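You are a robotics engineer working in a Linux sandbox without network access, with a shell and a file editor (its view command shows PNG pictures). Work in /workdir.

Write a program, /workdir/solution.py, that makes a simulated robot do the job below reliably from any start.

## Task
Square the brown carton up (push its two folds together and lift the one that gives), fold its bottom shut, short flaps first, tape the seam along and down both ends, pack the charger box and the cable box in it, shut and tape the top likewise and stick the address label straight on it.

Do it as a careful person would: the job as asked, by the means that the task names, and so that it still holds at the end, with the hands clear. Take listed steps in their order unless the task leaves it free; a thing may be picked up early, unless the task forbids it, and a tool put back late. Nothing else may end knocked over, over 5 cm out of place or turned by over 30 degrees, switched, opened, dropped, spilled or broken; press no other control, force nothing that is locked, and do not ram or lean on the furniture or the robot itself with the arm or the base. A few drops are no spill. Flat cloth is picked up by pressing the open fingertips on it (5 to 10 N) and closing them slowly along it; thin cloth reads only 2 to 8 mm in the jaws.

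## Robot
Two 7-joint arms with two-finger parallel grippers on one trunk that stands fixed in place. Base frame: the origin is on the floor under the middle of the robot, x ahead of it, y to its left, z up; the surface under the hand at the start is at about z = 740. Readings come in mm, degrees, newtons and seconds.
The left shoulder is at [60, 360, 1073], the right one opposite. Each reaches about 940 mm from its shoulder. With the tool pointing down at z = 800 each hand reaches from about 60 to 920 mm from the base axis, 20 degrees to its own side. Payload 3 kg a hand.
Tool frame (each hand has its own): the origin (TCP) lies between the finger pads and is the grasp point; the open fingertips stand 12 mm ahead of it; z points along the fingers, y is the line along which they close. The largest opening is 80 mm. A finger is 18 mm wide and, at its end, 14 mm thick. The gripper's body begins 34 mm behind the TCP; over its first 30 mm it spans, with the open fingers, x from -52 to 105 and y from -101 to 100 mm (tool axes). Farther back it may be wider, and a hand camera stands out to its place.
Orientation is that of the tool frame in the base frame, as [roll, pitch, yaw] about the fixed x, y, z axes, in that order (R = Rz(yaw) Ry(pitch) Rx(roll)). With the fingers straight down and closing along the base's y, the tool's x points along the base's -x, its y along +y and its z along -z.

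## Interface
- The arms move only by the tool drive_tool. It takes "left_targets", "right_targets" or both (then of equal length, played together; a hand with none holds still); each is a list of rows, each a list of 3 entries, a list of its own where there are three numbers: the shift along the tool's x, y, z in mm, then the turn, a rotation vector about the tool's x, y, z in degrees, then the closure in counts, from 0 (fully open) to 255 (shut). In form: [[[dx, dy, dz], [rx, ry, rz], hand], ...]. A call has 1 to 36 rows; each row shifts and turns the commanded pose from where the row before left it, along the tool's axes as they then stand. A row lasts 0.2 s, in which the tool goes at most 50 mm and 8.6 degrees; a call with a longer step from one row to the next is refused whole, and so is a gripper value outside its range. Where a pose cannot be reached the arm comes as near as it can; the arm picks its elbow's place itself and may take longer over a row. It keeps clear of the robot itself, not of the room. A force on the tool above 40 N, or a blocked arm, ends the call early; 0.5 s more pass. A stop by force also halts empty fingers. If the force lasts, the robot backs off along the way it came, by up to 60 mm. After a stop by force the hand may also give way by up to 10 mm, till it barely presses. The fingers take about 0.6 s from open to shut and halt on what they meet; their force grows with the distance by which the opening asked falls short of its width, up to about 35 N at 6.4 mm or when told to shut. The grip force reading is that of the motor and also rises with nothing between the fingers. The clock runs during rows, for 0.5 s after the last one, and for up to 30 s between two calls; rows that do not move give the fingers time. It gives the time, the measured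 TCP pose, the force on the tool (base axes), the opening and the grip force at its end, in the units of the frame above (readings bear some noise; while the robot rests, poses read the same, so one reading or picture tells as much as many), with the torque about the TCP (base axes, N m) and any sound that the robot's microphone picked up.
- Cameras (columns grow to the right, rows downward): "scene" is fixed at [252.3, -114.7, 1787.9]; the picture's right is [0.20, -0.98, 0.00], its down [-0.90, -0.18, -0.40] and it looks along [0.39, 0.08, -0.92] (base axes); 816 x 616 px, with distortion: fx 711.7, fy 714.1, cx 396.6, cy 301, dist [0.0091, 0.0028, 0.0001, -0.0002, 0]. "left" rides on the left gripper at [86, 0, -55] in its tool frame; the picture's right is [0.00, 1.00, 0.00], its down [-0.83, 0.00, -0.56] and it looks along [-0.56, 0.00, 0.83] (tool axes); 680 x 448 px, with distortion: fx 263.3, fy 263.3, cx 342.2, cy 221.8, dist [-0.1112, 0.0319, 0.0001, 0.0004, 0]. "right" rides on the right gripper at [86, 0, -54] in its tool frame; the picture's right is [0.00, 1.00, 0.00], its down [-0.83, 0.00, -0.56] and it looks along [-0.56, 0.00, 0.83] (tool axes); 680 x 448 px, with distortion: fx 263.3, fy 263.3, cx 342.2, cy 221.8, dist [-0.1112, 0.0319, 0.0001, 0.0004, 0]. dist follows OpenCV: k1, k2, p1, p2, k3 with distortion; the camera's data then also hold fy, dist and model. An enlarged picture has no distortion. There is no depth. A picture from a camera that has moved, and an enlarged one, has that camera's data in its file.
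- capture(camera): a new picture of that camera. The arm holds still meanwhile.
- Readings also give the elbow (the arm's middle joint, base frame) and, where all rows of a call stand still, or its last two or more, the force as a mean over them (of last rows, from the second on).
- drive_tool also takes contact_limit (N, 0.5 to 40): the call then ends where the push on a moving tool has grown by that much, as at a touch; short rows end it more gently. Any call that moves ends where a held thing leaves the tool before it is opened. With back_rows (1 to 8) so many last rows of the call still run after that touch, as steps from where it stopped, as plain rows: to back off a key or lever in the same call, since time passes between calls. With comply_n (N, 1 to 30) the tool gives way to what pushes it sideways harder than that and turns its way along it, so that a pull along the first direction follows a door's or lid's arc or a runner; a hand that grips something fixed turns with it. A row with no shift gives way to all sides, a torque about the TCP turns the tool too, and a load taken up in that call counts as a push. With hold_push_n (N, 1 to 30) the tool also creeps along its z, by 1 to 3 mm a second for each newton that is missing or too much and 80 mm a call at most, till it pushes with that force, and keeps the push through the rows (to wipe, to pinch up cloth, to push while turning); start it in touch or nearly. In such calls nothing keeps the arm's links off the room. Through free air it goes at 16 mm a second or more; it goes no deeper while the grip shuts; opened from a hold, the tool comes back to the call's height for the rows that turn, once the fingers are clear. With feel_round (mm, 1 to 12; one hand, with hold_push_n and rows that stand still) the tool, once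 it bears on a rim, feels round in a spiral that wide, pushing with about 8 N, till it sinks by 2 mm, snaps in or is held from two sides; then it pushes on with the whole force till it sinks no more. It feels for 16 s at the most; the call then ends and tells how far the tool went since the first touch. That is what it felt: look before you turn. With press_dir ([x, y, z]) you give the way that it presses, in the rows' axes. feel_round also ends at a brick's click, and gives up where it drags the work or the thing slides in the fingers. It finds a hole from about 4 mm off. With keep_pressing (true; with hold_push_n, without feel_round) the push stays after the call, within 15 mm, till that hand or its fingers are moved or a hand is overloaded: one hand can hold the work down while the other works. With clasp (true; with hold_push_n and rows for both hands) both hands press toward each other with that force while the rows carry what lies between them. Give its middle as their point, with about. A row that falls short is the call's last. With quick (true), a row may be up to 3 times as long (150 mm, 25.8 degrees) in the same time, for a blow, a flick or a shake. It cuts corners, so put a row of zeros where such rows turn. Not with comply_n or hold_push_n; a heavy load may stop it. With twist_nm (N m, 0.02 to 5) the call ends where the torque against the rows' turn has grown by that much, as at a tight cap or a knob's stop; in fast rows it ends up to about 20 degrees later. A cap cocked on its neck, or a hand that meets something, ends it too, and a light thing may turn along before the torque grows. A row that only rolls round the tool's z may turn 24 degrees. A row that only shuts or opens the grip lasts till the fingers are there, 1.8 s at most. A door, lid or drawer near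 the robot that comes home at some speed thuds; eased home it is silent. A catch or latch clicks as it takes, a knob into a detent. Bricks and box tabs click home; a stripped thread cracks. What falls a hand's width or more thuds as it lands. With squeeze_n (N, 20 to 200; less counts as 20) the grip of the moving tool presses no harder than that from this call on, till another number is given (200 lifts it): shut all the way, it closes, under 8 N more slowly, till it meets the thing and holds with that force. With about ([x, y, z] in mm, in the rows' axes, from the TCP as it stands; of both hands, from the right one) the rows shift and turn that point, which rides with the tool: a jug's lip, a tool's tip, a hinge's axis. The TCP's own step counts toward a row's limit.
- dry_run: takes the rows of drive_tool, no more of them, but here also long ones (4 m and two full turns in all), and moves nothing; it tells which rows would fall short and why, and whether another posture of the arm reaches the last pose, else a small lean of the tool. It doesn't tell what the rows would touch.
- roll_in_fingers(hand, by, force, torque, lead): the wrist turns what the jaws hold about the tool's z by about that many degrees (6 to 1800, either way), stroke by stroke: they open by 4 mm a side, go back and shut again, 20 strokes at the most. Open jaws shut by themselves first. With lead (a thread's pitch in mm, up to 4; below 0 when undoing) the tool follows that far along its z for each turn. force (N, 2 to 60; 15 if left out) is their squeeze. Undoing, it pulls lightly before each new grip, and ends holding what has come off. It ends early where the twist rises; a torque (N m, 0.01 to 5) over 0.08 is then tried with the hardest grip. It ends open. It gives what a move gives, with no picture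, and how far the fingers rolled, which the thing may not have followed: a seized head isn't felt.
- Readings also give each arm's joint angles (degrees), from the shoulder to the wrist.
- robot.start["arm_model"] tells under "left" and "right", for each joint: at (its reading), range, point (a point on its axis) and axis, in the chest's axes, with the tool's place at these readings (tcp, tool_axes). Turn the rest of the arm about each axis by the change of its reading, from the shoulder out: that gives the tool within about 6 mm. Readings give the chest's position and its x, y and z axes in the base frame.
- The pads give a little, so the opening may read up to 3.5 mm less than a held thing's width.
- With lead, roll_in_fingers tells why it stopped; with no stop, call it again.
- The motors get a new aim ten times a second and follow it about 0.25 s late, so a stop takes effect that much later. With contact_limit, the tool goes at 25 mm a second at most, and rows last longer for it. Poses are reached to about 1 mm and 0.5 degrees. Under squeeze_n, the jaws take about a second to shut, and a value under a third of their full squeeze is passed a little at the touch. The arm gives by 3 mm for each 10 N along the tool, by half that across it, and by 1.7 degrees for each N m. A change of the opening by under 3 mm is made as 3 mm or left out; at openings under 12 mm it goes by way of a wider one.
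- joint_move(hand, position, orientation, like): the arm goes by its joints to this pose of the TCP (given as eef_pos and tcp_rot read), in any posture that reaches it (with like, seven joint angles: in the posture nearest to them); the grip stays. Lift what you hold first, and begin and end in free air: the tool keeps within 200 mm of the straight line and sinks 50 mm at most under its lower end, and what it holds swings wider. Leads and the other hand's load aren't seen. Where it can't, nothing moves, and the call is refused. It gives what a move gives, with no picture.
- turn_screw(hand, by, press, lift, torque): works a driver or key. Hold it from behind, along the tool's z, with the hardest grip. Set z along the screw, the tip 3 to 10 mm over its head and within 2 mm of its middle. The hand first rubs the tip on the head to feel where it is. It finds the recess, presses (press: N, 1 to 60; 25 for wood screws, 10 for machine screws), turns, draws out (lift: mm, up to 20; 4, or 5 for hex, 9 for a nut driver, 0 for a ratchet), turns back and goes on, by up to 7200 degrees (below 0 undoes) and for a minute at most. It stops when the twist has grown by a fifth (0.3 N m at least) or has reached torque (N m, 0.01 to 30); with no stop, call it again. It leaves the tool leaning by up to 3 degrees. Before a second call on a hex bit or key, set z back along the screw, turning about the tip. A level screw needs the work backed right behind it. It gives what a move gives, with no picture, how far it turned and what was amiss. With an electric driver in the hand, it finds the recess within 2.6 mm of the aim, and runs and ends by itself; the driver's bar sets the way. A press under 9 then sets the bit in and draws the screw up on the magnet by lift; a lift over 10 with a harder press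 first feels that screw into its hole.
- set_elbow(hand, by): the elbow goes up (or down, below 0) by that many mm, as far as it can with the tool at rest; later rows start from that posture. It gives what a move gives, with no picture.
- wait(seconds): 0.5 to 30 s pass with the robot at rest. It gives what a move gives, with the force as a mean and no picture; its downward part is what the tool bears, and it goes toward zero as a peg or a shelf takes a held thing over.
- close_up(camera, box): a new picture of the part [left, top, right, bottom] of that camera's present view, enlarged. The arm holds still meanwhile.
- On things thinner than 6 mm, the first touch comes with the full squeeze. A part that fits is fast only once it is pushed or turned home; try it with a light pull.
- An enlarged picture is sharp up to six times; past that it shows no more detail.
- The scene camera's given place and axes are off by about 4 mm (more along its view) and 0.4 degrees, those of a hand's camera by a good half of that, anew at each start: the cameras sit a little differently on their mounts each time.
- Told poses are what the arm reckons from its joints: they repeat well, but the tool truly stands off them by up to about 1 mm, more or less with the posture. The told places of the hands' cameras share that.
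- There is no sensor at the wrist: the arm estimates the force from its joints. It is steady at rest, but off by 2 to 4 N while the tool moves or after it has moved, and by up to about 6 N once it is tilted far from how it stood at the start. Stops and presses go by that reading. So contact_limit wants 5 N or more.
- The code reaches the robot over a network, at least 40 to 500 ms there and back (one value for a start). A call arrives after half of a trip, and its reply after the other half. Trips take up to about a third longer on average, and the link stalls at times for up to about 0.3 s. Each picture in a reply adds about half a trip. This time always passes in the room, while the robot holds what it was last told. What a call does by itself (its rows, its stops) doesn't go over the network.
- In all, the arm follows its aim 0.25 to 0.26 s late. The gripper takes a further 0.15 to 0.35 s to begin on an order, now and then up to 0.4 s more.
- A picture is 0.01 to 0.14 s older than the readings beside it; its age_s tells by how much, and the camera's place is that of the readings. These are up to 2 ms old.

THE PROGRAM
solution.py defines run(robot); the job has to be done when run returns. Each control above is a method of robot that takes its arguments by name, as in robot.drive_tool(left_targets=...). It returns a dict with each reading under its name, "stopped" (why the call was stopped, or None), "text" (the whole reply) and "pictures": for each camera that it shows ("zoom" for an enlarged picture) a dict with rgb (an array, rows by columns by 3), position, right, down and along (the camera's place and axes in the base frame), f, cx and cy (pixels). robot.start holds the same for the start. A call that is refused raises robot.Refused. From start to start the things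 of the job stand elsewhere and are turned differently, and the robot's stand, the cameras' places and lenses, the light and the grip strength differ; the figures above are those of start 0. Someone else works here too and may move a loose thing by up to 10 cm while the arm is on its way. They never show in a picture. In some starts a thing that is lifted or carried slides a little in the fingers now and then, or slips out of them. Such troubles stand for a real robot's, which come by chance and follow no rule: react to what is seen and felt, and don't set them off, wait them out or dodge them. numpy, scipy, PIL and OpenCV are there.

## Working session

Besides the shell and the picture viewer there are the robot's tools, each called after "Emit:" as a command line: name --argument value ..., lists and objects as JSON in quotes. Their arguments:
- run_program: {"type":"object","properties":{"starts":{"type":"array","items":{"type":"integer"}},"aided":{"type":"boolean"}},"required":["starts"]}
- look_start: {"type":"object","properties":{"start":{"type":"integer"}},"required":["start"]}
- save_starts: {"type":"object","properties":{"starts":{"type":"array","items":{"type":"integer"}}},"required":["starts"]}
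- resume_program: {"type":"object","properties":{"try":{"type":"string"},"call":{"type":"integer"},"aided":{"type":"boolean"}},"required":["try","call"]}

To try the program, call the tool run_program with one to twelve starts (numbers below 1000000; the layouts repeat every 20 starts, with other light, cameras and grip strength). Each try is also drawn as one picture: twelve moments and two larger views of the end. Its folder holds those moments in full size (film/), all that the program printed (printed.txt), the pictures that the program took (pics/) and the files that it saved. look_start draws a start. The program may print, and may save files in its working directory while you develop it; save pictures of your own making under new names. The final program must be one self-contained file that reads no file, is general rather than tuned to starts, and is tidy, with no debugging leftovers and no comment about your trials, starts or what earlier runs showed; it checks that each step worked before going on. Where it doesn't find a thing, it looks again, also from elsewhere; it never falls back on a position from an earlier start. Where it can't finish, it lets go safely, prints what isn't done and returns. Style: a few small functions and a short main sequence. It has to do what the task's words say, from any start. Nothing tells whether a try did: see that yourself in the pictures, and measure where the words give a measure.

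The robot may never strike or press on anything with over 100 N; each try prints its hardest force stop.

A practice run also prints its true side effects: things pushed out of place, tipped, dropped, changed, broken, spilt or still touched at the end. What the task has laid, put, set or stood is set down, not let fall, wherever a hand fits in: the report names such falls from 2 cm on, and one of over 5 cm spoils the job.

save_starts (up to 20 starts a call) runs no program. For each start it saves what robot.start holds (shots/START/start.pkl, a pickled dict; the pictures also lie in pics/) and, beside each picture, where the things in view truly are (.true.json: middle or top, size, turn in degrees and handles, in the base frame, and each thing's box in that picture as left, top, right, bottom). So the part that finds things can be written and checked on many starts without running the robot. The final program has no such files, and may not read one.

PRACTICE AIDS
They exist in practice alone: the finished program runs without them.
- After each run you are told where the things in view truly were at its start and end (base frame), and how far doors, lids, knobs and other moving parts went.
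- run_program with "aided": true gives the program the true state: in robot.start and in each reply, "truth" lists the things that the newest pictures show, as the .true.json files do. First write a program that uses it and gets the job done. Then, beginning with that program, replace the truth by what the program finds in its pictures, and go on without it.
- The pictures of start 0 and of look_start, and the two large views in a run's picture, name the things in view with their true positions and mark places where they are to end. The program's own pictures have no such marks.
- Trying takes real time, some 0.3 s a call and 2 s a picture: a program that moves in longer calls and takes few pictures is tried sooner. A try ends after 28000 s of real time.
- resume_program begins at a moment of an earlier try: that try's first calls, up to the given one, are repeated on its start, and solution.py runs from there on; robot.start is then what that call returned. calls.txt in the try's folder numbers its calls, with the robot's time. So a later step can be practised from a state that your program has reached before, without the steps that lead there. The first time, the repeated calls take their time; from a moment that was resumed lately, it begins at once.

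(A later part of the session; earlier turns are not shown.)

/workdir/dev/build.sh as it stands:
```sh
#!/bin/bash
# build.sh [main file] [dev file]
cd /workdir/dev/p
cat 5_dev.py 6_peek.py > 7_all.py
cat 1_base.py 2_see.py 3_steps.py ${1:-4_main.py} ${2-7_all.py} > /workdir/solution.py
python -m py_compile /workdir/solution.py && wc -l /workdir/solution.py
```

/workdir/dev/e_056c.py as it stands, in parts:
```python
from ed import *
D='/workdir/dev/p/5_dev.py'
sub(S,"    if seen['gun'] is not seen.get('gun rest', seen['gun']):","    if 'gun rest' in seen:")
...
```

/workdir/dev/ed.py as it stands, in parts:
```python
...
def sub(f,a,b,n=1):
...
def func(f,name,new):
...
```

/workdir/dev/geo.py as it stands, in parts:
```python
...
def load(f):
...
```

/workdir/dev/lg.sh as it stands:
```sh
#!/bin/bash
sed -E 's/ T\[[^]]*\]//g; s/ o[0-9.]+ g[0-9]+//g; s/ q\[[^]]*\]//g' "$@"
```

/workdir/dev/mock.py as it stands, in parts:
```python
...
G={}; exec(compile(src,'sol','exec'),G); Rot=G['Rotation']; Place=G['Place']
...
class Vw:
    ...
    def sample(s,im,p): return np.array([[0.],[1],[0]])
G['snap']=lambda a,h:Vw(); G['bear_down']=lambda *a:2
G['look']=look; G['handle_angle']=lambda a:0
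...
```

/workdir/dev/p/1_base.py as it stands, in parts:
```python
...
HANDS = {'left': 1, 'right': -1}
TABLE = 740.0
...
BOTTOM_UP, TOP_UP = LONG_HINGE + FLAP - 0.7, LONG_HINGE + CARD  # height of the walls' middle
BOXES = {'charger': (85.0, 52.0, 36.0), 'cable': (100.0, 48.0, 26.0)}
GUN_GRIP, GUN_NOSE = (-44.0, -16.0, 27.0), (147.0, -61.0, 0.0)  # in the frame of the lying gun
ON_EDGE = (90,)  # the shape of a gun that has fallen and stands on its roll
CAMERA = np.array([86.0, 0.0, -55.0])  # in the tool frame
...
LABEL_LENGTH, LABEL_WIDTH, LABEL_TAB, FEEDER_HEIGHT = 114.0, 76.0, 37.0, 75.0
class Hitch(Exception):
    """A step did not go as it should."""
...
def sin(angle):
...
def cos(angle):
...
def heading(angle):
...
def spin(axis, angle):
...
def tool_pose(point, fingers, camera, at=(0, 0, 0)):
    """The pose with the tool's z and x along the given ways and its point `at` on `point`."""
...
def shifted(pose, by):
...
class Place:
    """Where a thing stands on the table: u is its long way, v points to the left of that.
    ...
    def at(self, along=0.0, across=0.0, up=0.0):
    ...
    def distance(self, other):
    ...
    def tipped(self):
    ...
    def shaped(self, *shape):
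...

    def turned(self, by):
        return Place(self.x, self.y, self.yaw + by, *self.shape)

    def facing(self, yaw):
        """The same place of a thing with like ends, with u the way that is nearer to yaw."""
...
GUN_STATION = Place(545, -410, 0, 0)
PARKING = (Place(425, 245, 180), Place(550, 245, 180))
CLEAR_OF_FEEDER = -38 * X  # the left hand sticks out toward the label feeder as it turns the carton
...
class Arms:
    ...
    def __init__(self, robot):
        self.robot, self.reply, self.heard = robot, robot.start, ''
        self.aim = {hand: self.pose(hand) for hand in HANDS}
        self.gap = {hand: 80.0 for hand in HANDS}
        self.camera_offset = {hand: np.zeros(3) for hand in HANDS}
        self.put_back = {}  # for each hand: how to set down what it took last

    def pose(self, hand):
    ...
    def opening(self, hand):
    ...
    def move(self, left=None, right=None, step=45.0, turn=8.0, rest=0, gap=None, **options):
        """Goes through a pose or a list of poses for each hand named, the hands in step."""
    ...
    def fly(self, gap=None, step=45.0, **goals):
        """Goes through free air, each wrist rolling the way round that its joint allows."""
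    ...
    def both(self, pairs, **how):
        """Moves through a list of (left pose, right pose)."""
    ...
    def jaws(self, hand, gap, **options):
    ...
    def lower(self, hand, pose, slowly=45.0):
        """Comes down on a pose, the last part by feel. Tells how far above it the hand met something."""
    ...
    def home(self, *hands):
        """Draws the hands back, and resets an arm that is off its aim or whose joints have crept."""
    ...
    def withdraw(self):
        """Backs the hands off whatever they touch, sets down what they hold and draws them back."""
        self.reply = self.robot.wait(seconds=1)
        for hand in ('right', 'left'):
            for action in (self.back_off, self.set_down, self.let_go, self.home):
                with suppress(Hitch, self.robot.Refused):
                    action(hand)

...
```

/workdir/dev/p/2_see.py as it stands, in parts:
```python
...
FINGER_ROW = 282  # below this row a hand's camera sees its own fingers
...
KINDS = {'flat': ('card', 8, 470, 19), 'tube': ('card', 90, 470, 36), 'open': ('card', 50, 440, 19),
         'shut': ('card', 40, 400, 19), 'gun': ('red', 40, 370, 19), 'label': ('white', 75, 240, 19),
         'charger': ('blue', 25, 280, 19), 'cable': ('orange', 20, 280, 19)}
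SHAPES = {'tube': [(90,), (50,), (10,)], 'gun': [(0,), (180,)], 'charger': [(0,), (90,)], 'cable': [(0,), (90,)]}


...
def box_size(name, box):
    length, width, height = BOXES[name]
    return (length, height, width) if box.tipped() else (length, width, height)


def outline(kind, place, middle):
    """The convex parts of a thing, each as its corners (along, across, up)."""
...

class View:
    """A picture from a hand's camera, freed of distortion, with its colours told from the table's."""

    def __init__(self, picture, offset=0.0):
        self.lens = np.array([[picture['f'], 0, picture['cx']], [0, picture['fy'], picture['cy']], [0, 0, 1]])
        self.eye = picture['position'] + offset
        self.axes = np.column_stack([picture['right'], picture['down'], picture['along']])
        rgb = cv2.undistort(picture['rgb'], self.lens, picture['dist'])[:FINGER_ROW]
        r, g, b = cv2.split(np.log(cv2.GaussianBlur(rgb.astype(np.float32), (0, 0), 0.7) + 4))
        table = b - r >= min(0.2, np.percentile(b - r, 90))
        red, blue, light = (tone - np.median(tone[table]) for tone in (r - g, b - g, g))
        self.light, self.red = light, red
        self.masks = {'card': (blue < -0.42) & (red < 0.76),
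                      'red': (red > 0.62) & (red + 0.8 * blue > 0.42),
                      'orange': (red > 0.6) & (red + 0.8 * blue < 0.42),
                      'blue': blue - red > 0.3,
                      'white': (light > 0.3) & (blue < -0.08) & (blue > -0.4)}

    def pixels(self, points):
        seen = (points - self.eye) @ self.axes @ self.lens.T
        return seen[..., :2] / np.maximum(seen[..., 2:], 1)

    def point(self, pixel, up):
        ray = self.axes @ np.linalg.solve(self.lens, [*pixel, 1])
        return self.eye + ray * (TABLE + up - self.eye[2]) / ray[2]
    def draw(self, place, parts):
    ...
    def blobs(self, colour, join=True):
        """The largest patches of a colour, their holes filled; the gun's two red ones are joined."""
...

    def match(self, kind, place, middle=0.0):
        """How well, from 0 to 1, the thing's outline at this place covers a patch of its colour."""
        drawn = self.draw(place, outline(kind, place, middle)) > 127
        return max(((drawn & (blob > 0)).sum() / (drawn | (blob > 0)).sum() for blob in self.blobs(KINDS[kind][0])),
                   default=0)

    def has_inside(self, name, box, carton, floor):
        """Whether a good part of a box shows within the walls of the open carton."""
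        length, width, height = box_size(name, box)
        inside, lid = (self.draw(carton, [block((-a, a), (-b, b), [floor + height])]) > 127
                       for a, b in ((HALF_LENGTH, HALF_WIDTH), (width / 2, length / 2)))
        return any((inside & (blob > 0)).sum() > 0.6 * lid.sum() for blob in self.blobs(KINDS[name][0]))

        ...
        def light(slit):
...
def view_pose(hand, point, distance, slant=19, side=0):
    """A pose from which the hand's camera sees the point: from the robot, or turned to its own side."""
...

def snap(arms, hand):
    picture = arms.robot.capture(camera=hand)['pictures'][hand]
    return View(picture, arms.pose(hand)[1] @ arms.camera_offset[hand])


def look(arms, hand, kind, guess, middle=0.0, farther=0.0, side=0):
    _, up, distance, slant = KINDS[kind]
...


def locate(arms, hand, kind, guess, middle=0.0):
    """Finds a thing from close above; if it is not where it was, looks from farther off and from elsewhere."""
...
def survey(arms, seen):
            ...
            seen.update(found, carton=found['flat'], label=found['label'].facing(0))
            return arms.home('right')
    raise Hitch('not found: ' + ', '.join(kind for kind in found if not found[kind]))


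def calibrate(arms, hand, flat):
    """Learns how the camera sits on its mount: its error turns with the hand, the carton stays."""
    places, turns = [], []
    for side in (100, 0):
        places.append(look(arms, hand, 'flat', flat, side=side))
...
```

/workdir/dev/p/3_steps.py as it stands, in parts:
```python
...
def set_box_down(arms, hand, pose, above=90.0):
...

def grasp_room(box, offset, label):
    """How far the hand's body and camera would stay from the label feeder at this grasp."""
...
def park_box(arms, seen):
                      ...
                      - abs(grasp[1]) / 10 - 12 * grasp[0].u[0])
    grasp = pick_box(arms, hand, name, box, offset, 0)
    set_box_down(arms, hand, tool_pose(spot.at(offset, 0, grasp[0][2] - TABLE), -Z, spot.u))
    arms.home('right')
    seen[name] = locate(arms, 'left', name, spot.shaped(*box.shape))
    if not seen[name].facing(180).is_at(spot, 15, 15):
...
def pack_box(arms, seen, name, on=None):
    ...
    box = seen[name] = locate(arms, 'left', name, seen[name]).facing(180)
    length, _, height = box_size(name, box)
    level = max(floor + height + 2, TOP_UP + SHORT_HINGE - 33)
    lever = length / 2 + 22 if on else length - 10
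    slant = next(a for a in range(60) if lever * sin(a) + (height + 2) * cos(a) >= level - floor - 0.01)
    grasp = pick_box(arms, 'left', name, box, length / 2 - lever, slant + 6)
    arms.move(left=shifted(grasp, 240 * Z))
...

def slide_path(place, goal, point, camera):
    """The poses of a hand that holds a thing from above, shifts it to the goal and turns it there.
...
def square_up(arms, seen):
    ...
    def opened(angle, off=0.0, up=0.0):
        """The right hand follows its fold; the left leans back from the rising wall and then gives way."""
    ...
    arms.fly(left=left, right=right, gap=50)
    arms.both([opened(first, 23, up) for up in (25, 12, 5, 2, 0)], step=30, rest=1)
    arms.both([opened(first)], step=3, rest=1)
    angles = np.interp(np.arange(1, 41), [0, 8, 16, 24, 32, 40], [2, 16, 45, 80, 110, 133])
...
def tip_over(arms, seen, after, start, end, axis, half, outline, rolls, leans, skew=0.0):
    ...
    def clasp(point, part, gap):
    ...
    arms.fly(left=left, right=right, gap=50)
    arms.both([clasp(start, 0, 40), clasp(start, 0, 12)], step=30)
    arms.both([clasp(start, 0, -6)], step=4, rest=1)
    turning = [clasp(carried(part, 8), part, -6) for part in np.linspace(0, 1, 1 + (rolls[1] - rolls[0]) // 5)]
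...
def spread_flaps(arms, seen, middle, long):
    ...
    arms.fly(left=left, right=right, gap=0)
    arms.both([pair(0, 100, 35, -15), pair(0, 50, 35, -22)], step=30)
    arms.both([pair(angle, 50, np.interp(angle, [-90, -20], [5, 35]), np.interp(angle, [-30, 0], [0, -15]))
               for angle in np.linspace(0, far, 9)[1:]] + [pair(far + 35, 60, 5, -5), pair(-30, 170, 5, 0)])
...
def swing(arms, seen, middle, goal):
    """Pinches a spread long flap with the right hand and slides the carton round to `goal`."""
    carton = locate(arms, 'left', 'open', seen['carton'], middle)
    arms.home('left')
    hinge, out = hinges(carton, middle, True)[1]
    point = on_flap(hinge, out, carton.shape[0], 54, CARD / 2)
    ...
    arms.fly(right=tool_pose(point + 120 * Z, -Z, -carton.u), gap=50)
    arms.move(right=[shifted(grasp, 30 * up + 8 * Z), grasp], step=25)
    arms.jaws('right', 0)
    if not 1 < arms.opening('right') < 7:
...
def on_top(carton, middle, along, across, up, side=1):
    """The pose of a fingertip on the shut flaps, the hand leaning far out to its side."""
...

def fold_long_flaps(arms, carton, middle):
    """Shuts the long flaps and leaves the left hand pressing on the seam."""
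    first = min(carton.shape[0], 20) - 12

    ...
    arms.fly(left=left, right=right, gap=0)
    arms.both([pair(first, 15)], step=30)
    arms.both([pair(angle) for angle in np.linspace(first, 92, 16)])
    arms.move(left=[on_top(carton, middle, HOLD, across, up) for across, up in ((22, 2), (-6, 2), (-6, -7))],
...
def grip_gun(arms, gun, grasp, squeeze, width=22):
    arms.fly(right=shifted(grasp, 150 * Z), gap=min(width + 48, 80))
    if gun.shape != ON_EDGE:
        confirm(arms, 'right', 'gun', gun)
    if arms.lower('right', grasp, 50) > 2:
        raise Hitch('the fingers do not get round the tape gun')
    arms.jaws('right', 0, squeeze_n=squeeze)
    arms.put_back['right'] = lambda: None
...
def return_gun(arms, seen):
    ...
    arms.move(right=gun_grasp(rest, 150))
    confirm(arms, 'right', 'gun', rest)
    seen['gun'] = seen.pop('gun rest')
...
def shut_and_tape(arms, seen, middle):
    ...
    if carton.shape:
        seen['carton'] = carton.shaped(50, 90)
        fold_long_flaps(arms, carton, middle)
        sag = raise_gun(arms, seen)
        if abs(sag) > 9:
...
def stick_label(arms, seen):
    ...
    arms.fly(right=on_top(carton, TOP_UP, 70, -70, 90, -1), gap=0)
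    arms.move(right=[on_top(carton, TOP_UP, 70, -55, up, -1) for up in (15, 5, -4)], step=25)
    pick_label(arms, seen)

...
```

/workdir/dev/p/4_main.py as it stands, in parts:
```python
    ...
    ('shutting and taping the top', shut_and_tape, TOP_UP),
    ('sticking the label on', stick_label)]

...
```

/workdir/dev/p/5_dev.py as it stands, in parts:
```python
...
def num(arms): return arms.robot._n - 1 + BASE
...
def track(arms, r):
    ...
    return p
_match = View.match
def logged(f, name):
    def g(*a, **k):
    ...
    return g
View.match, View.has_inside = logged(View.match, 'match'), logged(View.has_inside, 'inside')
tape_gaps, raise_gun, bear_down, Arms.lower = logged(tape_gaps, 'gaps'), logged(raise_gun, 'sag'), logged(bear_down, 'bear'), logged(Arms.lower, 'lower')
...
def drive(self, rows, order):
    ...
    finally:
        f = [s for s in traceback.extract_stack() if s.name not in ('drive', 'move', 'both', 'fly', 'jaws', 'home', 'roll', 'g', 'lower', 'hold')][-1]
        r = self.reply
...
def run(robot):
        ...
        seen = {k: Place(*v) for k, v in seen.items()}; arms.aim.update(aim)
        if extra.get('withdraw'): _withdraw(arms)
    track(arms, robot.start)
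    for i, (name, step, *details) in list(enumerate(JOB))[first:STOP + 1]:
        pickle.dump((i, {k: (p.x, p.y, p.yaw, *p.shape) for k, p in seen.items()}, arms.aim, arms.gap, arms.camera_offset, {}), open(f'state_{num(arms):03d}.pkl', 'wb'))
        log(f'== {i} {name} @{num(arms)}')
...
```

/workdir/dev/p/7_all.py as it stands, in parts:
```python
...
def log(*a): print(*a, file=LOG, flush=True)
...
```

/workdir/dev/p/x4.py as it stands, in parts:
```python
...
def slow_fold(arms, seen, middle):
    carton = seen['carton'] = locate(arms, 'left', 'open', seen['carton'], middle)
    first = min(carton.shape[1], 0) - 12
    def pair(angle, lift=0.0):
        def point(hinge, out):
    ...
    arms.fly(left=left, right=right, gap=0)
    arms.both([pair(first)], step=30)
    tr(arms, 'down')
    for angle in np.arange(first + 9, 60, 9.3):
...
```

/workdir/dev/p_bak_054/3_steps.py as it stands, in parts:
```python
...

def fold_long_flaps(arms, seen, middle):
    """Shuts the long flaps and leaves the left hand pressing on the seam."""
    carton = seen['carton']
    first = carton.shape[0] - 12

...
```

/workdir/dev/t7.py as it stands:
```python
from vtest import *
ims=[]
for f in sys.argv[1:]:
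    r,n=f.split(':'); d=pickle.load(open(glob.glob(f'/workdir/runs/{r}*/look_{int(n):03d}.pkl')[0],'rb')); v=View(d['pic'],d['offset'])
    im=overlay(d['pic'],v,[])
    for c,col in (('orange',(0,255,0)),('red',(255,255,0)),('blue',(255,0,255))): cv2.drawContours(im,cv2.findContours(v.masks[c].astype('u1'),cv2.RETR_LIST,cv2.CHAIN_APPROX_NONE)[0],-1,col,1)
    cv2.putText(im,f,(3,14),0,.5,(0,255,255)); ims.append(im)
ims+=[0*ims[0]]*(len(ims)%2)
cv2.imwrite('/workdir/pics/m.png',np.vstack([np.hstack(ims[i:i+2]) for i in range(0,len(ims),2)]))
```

Emit:
resume_program --try "060_start202" --call 91 --aided false

```text
start 202: the program ran to its end; ended at 259 s after 9 calls; force stops 0; side effects: none; picture: runs/063_start202/film.png
truly, at the start (base frame, mm): brown carton middle [507.0, -219.0, 742.0], turned -149.0 degrees; charger box middle [693.0, -116.0, 758.0], turned -159.0 degrees; brown carton inside top [484.0, -181.0, 813.0], turned -149.0 degrees; cable box middle [649.0, 62.0, 753.0], turned 147.0 degrees; address label middle [775.0, 77.0, 815.0], turned -97.0 degrees; brown carton back top flap middle [432.0, -366.0, 751.0], turned to 0.0 degrees (shut 90.0, open 0.0); brown carton back wall middle [388.0, -292.0, 751.0], turned to 178.0 degrees (shut 90.0, open 0.0); brown carton right top flap middle [405.0, -378.0, 744.0], turned to -0.0 degrees (shut 90.0, open 0.0); brown carton front top flap middle [552.0, -293.0, 742.0], turned to 0.0 degrees (shut 90.0, open 0.0); brown carton right wall middle [362.0, -308.0, 744.0], turned to 2.0 degrees (shut 90.0, open 0.0); brown carton left top flap middle [576.0, -274.0, 748.0], turned to 0.0 degrees (shut 90.0, open 0.0); brown carton left wall middle [533.0, -204.0, 748.0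], turned to 2.0 degrees (shut 90.0, open 0.0); brown carton back bottom flap middle [343.0, -218.0, 751.0], turned to 0.0 degrees (shut 90.0, open 0.0); brown carton right bottom flap middle [319.0, -237.0, 744.0], turned to -0.0 degrees (shut 90.0, open 0.0); brown carton front bottom flap middle [462.0, -146.0, 742.0], turned to 0.0 degrees (shut 90.0, open 0.0); brown carton left bottom flap middle [490.0, -133.0, 748.0], turned to 0.0 degrees (shut 90.0, open 0.0)
truly, at the end (base frame, mm): brown carton middle [400.0, -13.0, 861.0], turned -105.0 degrees; charger box middle [549.0, 245.0, 758.0], turned -90.0 degrees; brown carton inside top [469.0, -32.0, 906.0], turned -105.0 degrees; cable box middle [425.0, 246.0, 753.0], turned 90.0 degrees; address label middle [775.0, 77.0, 815.0], turned -97.0 degrees; brown carton front bottom flap middle [377.0, -7.0, 938.0], turned to -43.2 degrees (shut 90.0, open 0.0); brown carton right bottom flap middle [452.0, -99.0, 908.0], turned to 90.3 degrees (shut 90.0, open 0.0); brown carton right wall middle [442.0, -133.0, 861.0], turned to 88.1 degrees (shut 90.0, open 0.0); brown carton back bottom flap middle [561.0, -62.0, 938.0], turned to -44.2 degrees (shut 90.0, open 0.0); brown carton left bottom flap middle [485.0, 30.0, 910.0], turned to 87.6 degrees (shut 90.0, open 0.0); brown carton right top flap middle [442.0, -133.0, 779.0], turned to -0.0 degrees (shut 90.0, open 0.0); brown carton back wall middle [537.0, -56.0, 861.0], turned to 91.9 degrees (shut 90.0, open 0.0); brown carton left wall middle [496.0, 64.0, 861.0], turned to 88.1 degrees (shut 90.0, open 0.0)
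truly, parts that move: brown carton back top flap turns from 90 (shut) to 0 (open) degrees: 0 at the start, 0 to 0.9 on the way, 0.7 at the end; brown carton back wall turns from 90 (shut) to 0 (open) degrees: 178 at the start, 91.8 to 178 on the way, 91.9 at the end; brown carton right top flap turns from 90 (shut) to 0 (open) degrees: -0 at the start, -0 to -0 on the way, -0 at the end; brown carton front top flap turns from 90 (shut) to 0 (open) degrees: 0 at the start, 0 to 0.5 on the way, 0.5 at the end; brown carton right wall turns from 90 (shut) to 0 (open) degrees: 2 at the start, 2 to 88.2 on the way, 88.1 at the end; brown carton left top flap turns from 90 (shut) to 0 (open) degrees: 0 at the start, 0 to 0 on the way, -0 at the end; brown carton left wall turns from 90 (shut) to 0 (open) degrees: 2 at the start, 2 to 88.2 on the way, 88.1 at the end; brown carton back bottom flap turns from 90 (shut) to 0 (open) degrees: 0 at the start, -59.6 to 0 on the way, -44.2 at the end
DONE
```

```bash
cd /workdir/dev; ./lg.sh ../runs/063_start202/log.txt | cut -c1-200
```

```text
== 7 folding the short bottom flaps @91
#92 t234 look:1245 L[411,-37,1273] F[1,2,0]
@93 t234 l open 468,-37,74,-43,2 iou 0.97
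#94 t240 fold_short_flaps:848 L[505,87,1058] F[1,1,1] R[433,-159,1056] F[0,-1,-1]
#95 t242 fold_short_flaps:849 L[505,86,968] F[2,1,1] R[432,-160,967] F[-2,0,-1]
#96 t249 fold_short_flaps:850 L[491,38,893] F[-2,-5,7] R[446,-112,892] F[2,5,6]
#97 t251 fold_short_flaps:851 L[493,48,1054] F[2,1,0] R[443,-122,1053] F[0,1,0]
#98 t255 fold_short_flaps:852 L[431,330,1122] F[1,0,1] R[430,-380,1120] F[0,-1,-1]
#99 t258 look:1245 L[412,-37,1274] F[1,2,0]
@100 t258 l open 469,-36,74,-44,100 iou 0.98
== 8 turning it for the tape @100
DONE
```

```bash
cd /workdir/dev; awk '/^== 19/,/HITCH/' ../runs/060_start206/log.txt | ./lg.sh | cut -c1-150; grep -n "stopped" ../runs/060_start206/log.txt | ./lg.sh | cut -c1-200;  n=$(awk '/^== 19/,/HITCH/' ../runs/060_start206/log.txt | grep "^@" | tail -1 | cut -d' ' -f1 | tr -d @); m=$(grep "charger NONE" ../runs/060_start209/log.txt | head -1 | cut -d' ' -f1 | tr -d @); python t7.py 060_start206:$n 060_start209:$m;  awk '/^== 2/,/HITCH/' ../runs/060_start209/log.txt | ./lg.sh | cut -c1-150
```

```text
== 19 sticking the label on @333
#334 t760 look:1245 L[485,-37,1157] F[0,0,2]
@335 t760 l shut 529,-36,-8 iou 0.93
#336 t763 slide_carton:1052 L[430,330,1120] F[0,0,0]
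#337 t765 drag:672 R[528,-36,969] F[0,0,2]
#338 t767 drag:673 R[528,-35,904] F[0,1,2]
#339 t768 drag:675 R[528,-36,859] F[0,2,0]
#340 t770 bear_down:653 R[528,-36,857] F[-2,1,5]
#341 t771 bear_down:653 R[528,-36,857] F[-4,-1,12]
#342 t772 bear_down:653 R[528,-36,857] F[-5,-1,15]
  bear right -> 8.14
#343 t775 drag:677 R[492,-128,857] F[-2,1,16]
#344 t777 drag:678 R[490,-129,969] F[0,1,1]
#345 t779 slide_carton:1054 R[429,-379,1121] F[0,1,1]
#346 t782 look:1245 L[429,-130,1154] F[1,1,0]
@347 t782 l shut 494,-129,-4 iou 0.93
#348 t785 stick_label:1149 L[430,330,1120] F[1,0,0]
#349 t788 stick_label:1150 R[558,-207,952] F[0,0,1]
#350 t790 stick_label:1151 R[560,-192,859] F[0,0,3]
#351 t793 look:1245 L[764,145,983] F[0,1,0]
@352 t793 l label 800,143,20 iou 0.97
#353 t796 pick_label:1139 L[734,119,967] F[2,1,0]
#354 t798 pick_label:1140 L[734,119,868] F[1,2,2]
#355 t800 pick_label:1141 L[758,127,837] F[0,0,1]
#356 t802 pick_label:1142 L[757,127,836] F[0,0,1]
#357 t805 pick_label:1143 L[711,110,1007] F[1,1,0]
#358 t808 stick_label:1158 L[480,-107,999] F[1,0,1]
#359 t810 stick_label:1159 L[481,-107,938] F[1,1,0]
#360 t813 stick_label:1160 L[462,-106,876] F[2,2,0]
#361 t816 stick_label:1161 L[461,-106,875] F[0,2,0]
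#362 t818 stick_label:1162 L[423,-103,878] F[0,1,0]
#363 t819 stick_label:1163 L[424,-103,935] F[1,-1,0]
#364 t821 stick_label:1164 R[552,-307,1011] F[0,0,-1]
#365 t824 stick_label:1169 L[541,-110,900] F[0,1,1]
#366 t832 stick_label:1170 L[451,-105,870] F[-1,3,1]
#367 t834 stick_label:1171 L[451,-104,1010] F[1,0,0]
#368 t837 stick_label:1172 R[429,-380,1121] F[1,0,-1]
#369 t838 look:1245 L[493,-129,1020] F[0,1,1]
@370 t838 l label NONE
#371 t842 stick_label:1174 L[432,328,1121] F[0,1,0]
HITCH ['stick_label:1176'] the label does not lie straight on the carton
16:#15 t27 set_box_down:584 L[425,244,761] F[0,0,0] stopped in row 6 (left hand): the force on the tool changed by as much as was asked; the commanded pose now lies on the row's line, as far along as 
42:#38 t65 set_box_down:584 L[550,245,771] F[0,0,0] stopped in row 6 (left hand): the force on the tool changed by as much as was asked; the commanded pose now lies on the row's line, as far along as 
436:#403 t900 back_off:264 R[558,-195,1008] F[0,-2,2] stopped in row 9 (left hand): the force on the tool passed its limit at 40 N (the readings are from after the stop) (hand on the other arm); the c
465:#432 t960 back_off:264 R[558,-196,1011] F[1,-1,0] stopped in row 9 (left hand): the force on the tool passed its limit at 40 N (the readings are from after the stop); the commanded pose is now the
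494:#462 t1023 back_off:264 R[559,-195,1016] F[0,-1,1] stopped in row 9 (left hand): the force on the tool passed its limit at 40 N (the readings are from after the stop); the commanded pose is now th
523:#491 t1085 back_off:264 R[559,-195,1007] F[0,0,0] stopped in row 9 (left hand): the force on the tool passed its limit at 40 N (the readings are from after the stop) (hand on the other arm); the c
== 2 moving the other box out of the way @21
#22 t37 look:1245 L[595,120,974] F[0,1,-1]
@23 t37 l charger 601,122,43,0 iou 0.95
#24 t40 pick_box:570 L[579,102,870] F[0,0,0]
  match charger -> 0.94
#26 t42 pick_box:572 L[579,100,809] F[0,1,0]
#27 t44 pick_box:572 L[580,101,770] F[0,0,2]
  lower left -> 0.0
#28 t47 pick_box:574 L[580,101,770] F[0,0,2]
#29 t48 pick_box:578 L[579,102,860] F[0,0,-2]
#30 t49 set_box_down:583 L[577,107,860] F[1,0,-2] stopped in row 1 (left hand): the held thing left the tool; the commanded pose is now the measured o
HITCH ['park_box:613', 'set_box_down:583', 'fly:219'] stopped in row 1 (left hand): the held thing left the tool; the commanded pose is now the measur
```

View /workdir/pics/m.png

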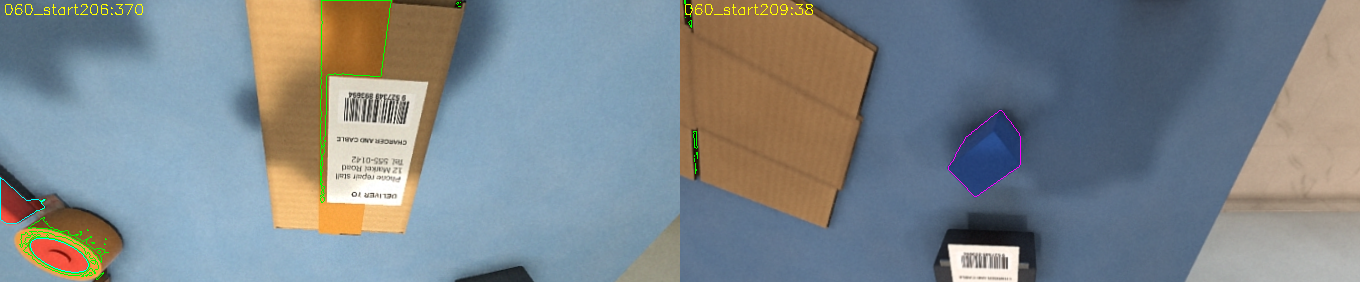

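```bash
cd /workdir/dev
cat > t19.py <<'E'
from vtest import *
for f in sorted(glob.glob('/workdir/runs/0[56]*/look_*.pkl')):
    if int(f.split('/')[3][:3])<53: continue
    d=pickle.load(open(f,'rb'))
    if d.get('kind')!='label': continue
    v=View(d['pic'],d.get('offset',0)); p=d['found']
    if not p:
        if '206/look_370' not in f: continue
        p=(496,-103,-3)
    m=v.draw(Place(*p),outline('label',Place(*p),d['middle']))>200
    m=cv2.erode(m.astype('u1'),np.ones((5,5)))>0
    rgb=cv2.undistort(d['pic']['rgb'],v.lens,d['pic']['dist'])[:FINGER_ROW]
    r,g,b=cv2.split(np.log(cv2.GaussianBlur(rgb.astype(np.float32),(0,0),.7)+4)); t=b-r>=min(.2,np.percentile(b-r,90)); bl=b-g-np.median((b-g)[t])
    print(f[14:-4],'top' if d['middle'] else 'fdr','light',np.percentile(v.light[m],[25,50,90]).round(2),'blue',np.percentile(bl[m],[5,50,95]).round(2),'tableG',int(np.exp(np.median(g[t]))))
E
python t19.py
```

```text
055_start102/look_455 fdr light [0.5 0.7 0.8] blue [-0.2 -0.2 -0.2] tableG 104
055_start102/look_473 top light [0.3 0.3 0.4] blue [-0.2 -0.2 -0.2] tableG 108
055_start102/look_487 fdr light [0.8 0.8 0.8] blue [-0.2 -0.2 -0.2] tableG 100
055_start102/look_489 fdr light [0.3 0.4 0.4] blue [-0.2 -0.2 -0.2] tableG 104
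055_start102/look_491 fdr light [0.4 0.5 0.5] blue [-0.6 -0.3 -0.2] tableG 104
055_start102/look_495 fdr light [0.6 0.7 0.8] blue [-0.3 -0.2 -0.2] tableG 100
055_start102/look_510 fdr light [0.6 0.7 0.8] blue [-0.2 -0.2 -0.2] tableG 109
055_start102/look_512 fdr light [0.4 0.4 0.4] blue [-0.2 -0.2 -0.2] tableG 102
055_start102/look_514 fdr light [0.4 0.5 0.5] blue [-0.4 -0.3 -0.2] tableG 105
055_start102/look_518 fdr light [0.5 0.7 0.8] blue [-0.3 -0.2 -0.2] tableG 104
055_start104/look_333 fdr light [0.4 0.5 0.7] blue [-0.2 -0.2 -0.2] tableG 116
055_start104/look_352 top light [0.3 0.4 0.6] blue [-0.2 -0.2 -0.2] tableG 119
057_start108/look_331 fdr light [0.5 0.6 0.7] blue [-0.3 -0.2 -0.2] tableG 118
057_start108/look_349 top light [0.4 0.5 0.7] blue [-0.3 -0.2 -0.2] tableG 118
057_start112/look_340 fdr light [0.5 0.6 0.8] blue [-0.2 -0.2 -0.2] tableG 85
057_start112/look_358 top light [0.4 0.5 0.7] blue [-0.2 -0.2 -0.2] tableG 86
060_start200/look_370 fdr light [0.5 0.6 0.8] blue [-0.2 -0.2 -0.2] tableG 113
060_start200/look_389 top light [0.4 0.5 0.7] blue [-0.2 -0.2 -0.2] tableG 115
060_start201/look_406 fdr light [0.4 0.5 0.8] blue [-0.3 -0.2 -0.2] tableG 105
060_start201/look_424 top light [0.3 0.4 0.7] blue [-0.3 -0.2 -0.2] tableG 119
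060_start204/look_354 fdr light [0.5 0.6 0.8] blue [-0.2 -0.2 -0.2] tableG 108
060_start204/look_372 top light [0.4 0.5 0.6] blue [-0.2 -0.2 -0.2] tableG 112
060_start205/look_354 fdr light [0.6 0.7 0.8] blue [-0.3 -0.3 -0.2] tableG 77
060_start205/look_372 top light [0.5 0.7 0.8] blue [-0.3 -0.3 -0.2] tableG 81
060_start206/look_352 fdr light [0.2 0.4 0.5] blue [-0.2 -0.2 -0.1] tableG 151
060_start206/look_370 top light [0.1 0.2 0.4] blue [-0.3 -0.2 -0.1] tableG 169
060_start206/look_388 fdr light [0.4 0.5 0.5] blue [-0.2 -0.1 -0.1] tableG 162
060_start206/look_392 fdr light [0.4 0.5 0.5] blue [-0.2 -0.1 -0.1] tableG 159
060_start206/look_398 fdr light [0.4 0.5 0.5] blue [-0.2 -0.1 -0.1] tableG 143
060_start206/look_417 fdr light [0.4 0.4 0.5] blue [-0.2 -0.1 -0.1] tableG 165
060_start206/look_421 fdr light [0.4 0.5 0.5] blue [-0.2 -0.1 -0.1] tableG 143
060_start206/look_427 fdr light [0.4 0.5 0.5] blue [-0.2 -0.1 -0.1] tableG 144
060_start206/look_447 fdr light [0.4 0.5 0.5] blue [-0.2 -0.1 -0.1] tableG 162
060_start206/look_451 fdr light [0.4 0.5 0.5] blue [-0.2 -0.1 -0.1] tableG 154
060_start206/look_457 fdr light [0.4 0.5 0.5] blue [-0.2 -0.1 -0.1] tableG 144
060_start206/look_476 fdr light [0.4 0.4 0.5] blue [-0.2 -0.1 -0.1] tableG 163
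060_start206/look_480 fdr light [0.4 0.5 0.5] blue [-0.2 -0.1 -0.1] tableG 143
060_start206/look_486 fdr light [0.4 0.5 0.5] blue [-0.2 -0.1 -0.1] tableG 143
060_start207/look_339 fdr light [0.4 0.6 0.7] blue [-0.2 -0.2 -0.2] tableG 130
060_start207/look_357 top light [0.3 0.5 0.6] blue [-0.2 -0.2 -0.2] tableG 141
060_start208/look_345 fdr light [0.4 0.6 0.6] blue [-0.2 -0.2 -0.1] tableG 140
060_start208/look_363 top light [0.4 0.5 0.6] blue [-0.2 -0.2 -0.1] tableG 142
```

```bash
cd /workdir/dev; cp -r p p_bak_060; python - <<'E'
from ed import *
# ---- base
sub(B,"ON_EDGE = (90,)  # the shape of a gun that has fallen and stands on its roll","ON_EDGE, ON_END = (90,), (270,)  # the shapes of a gun and of a box that have fallen and stand upright")
sub(B,"        self.put_back = {}","        self.table_tone = {}  # for each hand's camera\n        self.put_back = {}")
sub(B,"        for hand in ('right', 'left'):\n            for action","        for hand in sorted(HANDS, key=lambda name: -self.aim[name][0][2]):\n            for action")
# ---- see
sub(V,"'charger': [(0,), (90,)], 'cable': [(0,), (90,)]}","\n          **dict.fromkeys(BOXES, [(0,), (90,), ON_END])}".replace("\n","\n",1))
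sub(V,"'gun': [(0,), (180,)], \n","'gun': [(0,), (180,)],\n")
sub(V,"    return (length, height, width) if box.tipped() else (length, width, height)","    if box.shape == ON_END:\n        return height, width, length\n    return (length, height, width) if box.tipped() else (length, width, height)")
s=open(V).read()
i=s.index('class View:'); j=s.index("        self.masks = {")
s=s[:i]+'''class View:
    """A picture from a hand's camera, freed of distortion, with its colours told from the table's.

    Unless the table's tone is given, it is taken from the picture, and the part with the fingers is left out.
    """

    def __init__(self, picture, offset=0.0, tone=None):
        self.lens = np.array([[picture['f'], 0, picture['cx']], [0, picture['fy'], picture['cy']], [0, 0, 1]])
        self.eye = picture['position'] + offset
        self.axes = np.column_stack([picture['right'], picture['down'], picture['along']])
        rgb = cv2.undistort(picture['rgb'], self.lens, picture['dist'])[:None if tone else FINGER_ROW]
        r, g, b = cv2.split(np.log(cv2.GaussianBlur(rgb.astype(np.float32), (0, 0), 0.7) + 4))
        table = b - r >= min(0.2, np.percentile(b - r, 90))
        self.tone = tone or [np.median(part[table]) for part in (r - g, b - g, g)]
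        red, blue, light = (part - level for part, level in zip((r - g, b - g, g), self.tone))
        self.light, self.red = light, red
'''+s[j:]
open(V,'w').write(s)
sub(V,"        self.masks = {'card':","        self.masks = {'table': np.hypot(red, blue) < 0.13,\n                      'card':")
sub(V,"(light > 0.3) &","(light > 0.05) &")
s=open(V).read()
i=s.index('    def match('); j=s.index("    def has_inside(")
s=s[:i]+'''    def support(self, kind, place, middle):
        """How many more pixels within the thing's outline at this place have its colour than the table's."""
        drawn = self.draw(place, outline(kind, place, middle)) > 127
        return self.masks[KINDS[kind][0]][drawn].sum() - self.masks['table'][drawn].sum()

'''+s[j:]
open(V,'w').write(s)
func(V,'snap','''
def snap(arms, hand, close=False):
    picture = arms.robot.capture(camera=hand)['pictures'][hand]
    view = View(picture, arms.pose(hand)[1] @ arms.camera_offset[hand], arms.table_tone[hand] if close else None)
    arms.table_tone[hand] = view.tone
    return view
''')
func(V,'confirm','''
def confirm(arms, hands, kind, place, middle=0.0):
    """Makes sure, with the hands at a thing, that no other place nearby agrees better with what they see."""
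    views = [snap(arms, hand, close=True) for hand in hands]
    nearby = [place.moved(far * heading(way)) for far in (30, 60, 90) for way in range(0, 360, 30)]
    here, *elsewhere = (sum(view.support(kind, spot, middle) for view in views) for spot in [place] + nearby)
    if here <= 0.9 * max(0, *elsewhere):
        raise Hitch(f'the "{kind}" thing is no longer where it was')
''')
sub(B,"    def turned(self, by):","    def moved(self, by):\n        return Place(self.x + by[0], self.y + by[1], self.yaw, *self.shape)\n\n    def turned(self, by):")
# ---- steps: boxes
func(S,'pick_box','''
def pick_box(arms, hand, name, box, offset, pitch, depth):
    """Takes a box `depth` under its top and `offset` along it, and lifts it. The camera is on its u side."""
    _, width, height = box_size(name, box)
    grasp = tool_pose(box.at(offset, 0, height - depth), box.u * sin(pitch) - Z * cos(pitch), box.u)
    arms.fly(gap=min(80, width + 24), **{hand: shifted(grasp, 100 * Z)})
    if arms.lower(hand, grasp, 50) > 2:
        raise Hitch(f'the fingers do not get round the {name} box')
    confirm(arms, [hand], name, box)
    arms.jaws(hand, 0)
    arms.put_back[hand] = lambda: set_box_down(arms, hand, grasp)
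    if abs(arms.opening(hand) - width) > 6:
        raise Hitch(f'the {name} box is not in the jaws')
    arms.move(step=25, **{hand: shifted(grasp, 90 * Z)})
    return grasp
''')
sub(S,"def grasp_room(",'''def lay_box_flat(arms, hand, name, box, spot):
    """Takes a box that stands on end, stands it aslant and lets it pivot in the jaws till it lies at the spot."""
    thickness, _, length = box_size(name, box)
    pick_box(arms, hand, name, box.facing(180), 0, -30, 16)
    edge = spot.at(length / 2)
    first, *path = [tool_pose(edge + spin(spot.v, -angle) @ (thickness / 2 * spot.u + (length - 16) * Z), -Z, spot.u)
                    for angle in range(30, 91, 4)]
    arms.fly(**{hand: shifted(first, 80 * Z)})
    arms.lower(hand, first)
    arms.move(rest=1, **{hand: path})
    arms.jaws(hand, 80)
    arms.move(step=30, **{hand: shifted(path[-1], 110 * Z)})


def grasp_room(''')
sub(S,'''    grasp = pick_box(arms, hand, name, box, offset, 0)
    set_box_down(arms, hand, tool_pose(spot.at(offset, 0, grasp[0][2] - TABLE), -Z, spot.u))
''','''    if box.shape == ON_END:
        lay_box_flat(arms, hand, name, box, spot)
    else:
        grasp = pick_box(arms, hand, name, box, offset, 0, 6)
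        set_box_down(arms, hand, tool_pose(spot.at(offset, 0, grasp[0][2] - TABLE), -Z, spot.u))
''')
sub(S,"    seen[name] = locate(arms, 'left', name, spot.shaped(*box.shape))","    seen[name] = locate(arms, 'left', name, spot)")
sub(B,"PARKING = (Place(425, 245, 180), Place(550, 245, 180))","PARKING = (Place(425, 245, 180, 0), Place(550, 245, 180, 0))")
sub(S,'''    length, _, height = box_size(name, box)
    level''','''    if box.shape == ON_END:
        spot = max(PARKING, key=seen['cable'].distance) if name == 'charger' else min(PARKING, key=box.distance)
        lay_box_flat(arms, 'left', name, box, spot)
        box = seen[name] = locate(arms, 'left', name, spot).facing(180)
    length, _, height = box_size(name, box)
    level''')
sub(S,"length / 2 - lever, slant + 6)","length / 2 - lever, slant + 6, -1)")
# ---- carton approaches
sub(S,"def slide_path(",'''def close_in(arms, pairs, kind, carton, middle=0.0):
    """Brings both hands up to the carton by feel, and looks whether it is still there."""
    arms.both(pairs, step=10, contact_limit=12)
    confirm(arms, HANDS, kind, carton, middle)


def slide_path(''')
sub(S,"    arms.both([opened(first, 23, up) for up in (25, 12, 5, 2, 0)], step=30, rest=1)\n","    close_in(arms, [opened(first, 23)], 'tube', tube)\n")
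sub(S,"    arms.both([clasp(start, 0, 40), clasp(start, 0, 12)], step=30)\n","    close_in(arms, [clasp(start, 0, 40), clasp(start, 0, 12)], 'tube' if seen['carton'].shape else 'shut',\n             seen['carton'], BOTTOM_UP)\n")
sub(S,"    arms.both([pair(0, 100, 35, -15), pair(0, 50, 35, -22)], step=30)\n","    close_in(arms, [pair(0, 100, 35, -15), pair(0, 50, 35, -22)], 'open', carton, middle)\n")
sub(S,"    arms.both([pair(first)], step=30)\n","    close_in(arms, [pair(first)], 'open', carton, middle)\n")
sub(S,"    arms.move(right=[shifted(grasp, 30 * up + 8 * Z), grasp], step=25)\n","    arms.move(right=[shifted(grasp, 30 * up + 8 * Z), grasp], step=10, contact_limit=12)\n    confirm(arms, ['right'], 'open', carton, middle)\n")
sub(S,"    carton = locate(arms, 'left', 'open', seen['carton'], middle)\n    arms.home('left')\n    hinge","    carton = seen['carton'] = locate(arms, 'left', 'open', seen['carton'], middle)\n    arms.home('left')\n    hinge")
sub(S,'''def fold_long_flaps(arms, carton, middle):
    """Shuts the long flaps and leaves the left hand pressing on the seam."""
''','''def fold_long_flaps(arms, seen, middle):
    """Shuts the long flaps and leaves the left hand pressing on the seam."""
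    carton = seen['carton']
''')
sub(S,"    arms.both([pair(first, 15)], step=30)\n","    close_in(arms, [pair(first, 15)], 'open', carton, middle)\n    seen['carton'] = carton.shaped(50, 90)\n")
sub(S,"        seen['carton'] = carton.shaped(50, 90)\n        fold_long_flaps(arms, carton, middle)\n","        fold_long_flaps(arms, seen, middle)\n")
# ---- gun
sub(S,'''    if gun.shape != ON_EDGE:
        confirm(arms, 'right', 'gun', gun)
    if arms.lower('right', grasp, 50) > 2:
        raise Hitch('the fingers do not get round the tape gun')
''','''    if arms.lower('right', grasp, 60) > 2:
        raise Hitch('the fingers do not get round the tape gun')
    if gun.shape != ON_EDGE:
        confirm(arms, ['right'], 'gun', gun)
''')
sub(S,"    confirm(arms, 'right', 'gun', rest)","    confirm(arms, ['right'], 'gun', rest)")
# ---- label
sub(S,"    arms.move(right=[on_top(carton, TOP_UP, 70, -55, up, -1) for up in (15, 5, -4)], step=25)\n    pick_label",
"    arms.move(right=[on_top(carton, TOP_UP, 70, -55, up, -1) for up in (15, 5)], step=10, contact_limit=12)\n    arms.move(right=on_top(carton, TOP_UP, 70, -55, -4, -1))\n    arms.fly(left=view_pose('left', carton.at(0, 150, top), 400))\n    confirm(arms, HANDS, 'shut', carton, TOP_UP)\n    pick_label")
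sub(S,'''    arms.home('right')
    label = look(arms, 'left', 'label', carton, top - FEEDER_HEIGHT)
    arms.home('left')
    if not label or label.distance(carton) > 45''','''    arms.home('right')


def check_label(arms, seen):
    carton = seen['carton'] = locate(arms, 'left', 'shut', seen['carton'], TOP_UP)
    label = locate(arms, 'left', 'label', carton, 2 * TOP_UP - FEEDER_HEIGHT)
    arms.home('left')
    if label.distance(carton) > 45''')
sub(M,"    ('sticking the label on', stick_label)]","    ('sticking the label on', stick_label),\n    ('checking the label', check_label)]")
# ---- dev
D='/workdir/dev/p/5_dev.py'
s=open(D).read()
i=s.index('def snap('); j=s.index('def look(')
s=s[:i]+'''def snap(arms, hand, close=False):
    r = arms.robot.capture(camera=hand); picture = r['pictures'][hand]; track(arms, r)
    arms.shot = dict(pic=picture, offset=arms.pose(hand)[1] @ arms.camera_offset[hand], truth=r.get('truth'), tone=arms.table_tone[hand] if close else None)
    if not close: pickle.dump(arms.shot, open(f'look_{num(arms):03d}.pkl', 'wb'))
    view = View(picture, arms.shot['offset'], arms.shot['tone']); arms.table_tone[hand] = view.tone; view.shot = arms.shot
    return view
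def confirm(arms, hands, kind, place, middle=0.0):
    views = [snap(arms, hand, close=True) for hand in hands]
    nearby = [place.moved(far * heading(way)) for far in (30, 60, 90) for way in range(0, 360, 30)]
    here, *elsewhere = (sum(view.support(kind, spot, middle) for view in views) for spot in [place] + nearby)
    who = [f.name for f in traceback.extract_stack() if f.name not in ('close_in', 'confirm', 'grip_gun')][-1]
    pickle.dump(dict(shots=[v.shot for v in views], kind=kind, place=(place.x, place.y, place.yaw, *place.shape), middle=middle, who=who), open(f'conf_{num(arms):03d}.pkl', 'wb'))
    log(f'?{num(arms)} confirm {who} {kind} {here} {max(elsewhere)} ratio {here / max(1, *elsewhere):.2f}')
    if here <= LIMIT * max(0, *elsewhere):
        raise Hitch(f'the "{kind}" thing is no longer where it was')
LIMIT = 0.9
def _match(self, kind, place, middle=0.0):
    drawn = self.draw(place, outline(kind, place, middle)) > 127
    return max(((drawn & (blob > 0)).sum() / (drawn | (blob > 0)).sum() for blob in self.blobs(KINDS[kind][0])), default=0)
'''+s[j:]
s=s.replace("_match = View.match\n","").replace("View.match, View.has_inside = logged(View.match, 'match'), logged(View.has_inside, 'inside')","View.has_inside = logged(View.has_inside, 'inside')")
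s=s.replace("'g', 'lower', 'hold')","'g', 'lower', 'hold', 'close_in')")
s=s.replace("        if extra.get('withdraw')","        arms.table_tone = extra.get('tone') or {h: snap(arms, h).tone for h in HANDS}\n        if extra.get('withdraw')").replace("arms.camera_offset, {}), open","arms.camera_offset, {'tone': arms.table_tone}), open")
open(D,'w').write(s)
s=open('mock.py').read(); s=s.replace("G['snap']=lambda a,h:Vw();","G['snap']=lambda a,h,close=0:Vw(); G['confirm']=lambda *a:0;"); open('mock.py','w').write(s)
E
./build.sh; sed -n '/^SHAPES/,+2p' p/2_see.py; sed -n '/^def go/,$p' mock.py | cut -c1-220
```

```text
1358 /workdir/solution.py
SHAPES = {'tube': [(90,), (50,), (10,)], 'gun': [(0,), (180,)],
          **dict.fromkeys(BOXES, [(0,), (90,), ON_END])}

def go(n,verbose):
    r=R(n); r.stage=0; G['JOB'][0]=('s',lambda a,seen:seen.update(r.seen))
    t=G['turn_over']
    def to(*a): r.stage=1; return t(*a)
    G['turn_over']=to;  G['run'](r); G['turn_over']=t
    r.start=r.rep(); a=G['Arms'](r); a.home(); G['flip_gun'](a,Place(545,-410,0,90))
    print('layout',n,'time',int(r.t))
    for k,e in r.log.items():
        if verbose or e[0]<M0 or e[3]<F0 or e[4]<0: print(' ',*k,f'm{e[0]:.0f}',*e[1],f'tab{e[2]:.0f} feed{e[3]:.0f} board{e[4]:.0f}')
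for n in sys.argv[2:]: go(int(n),sys.argv[1]=='v')
```

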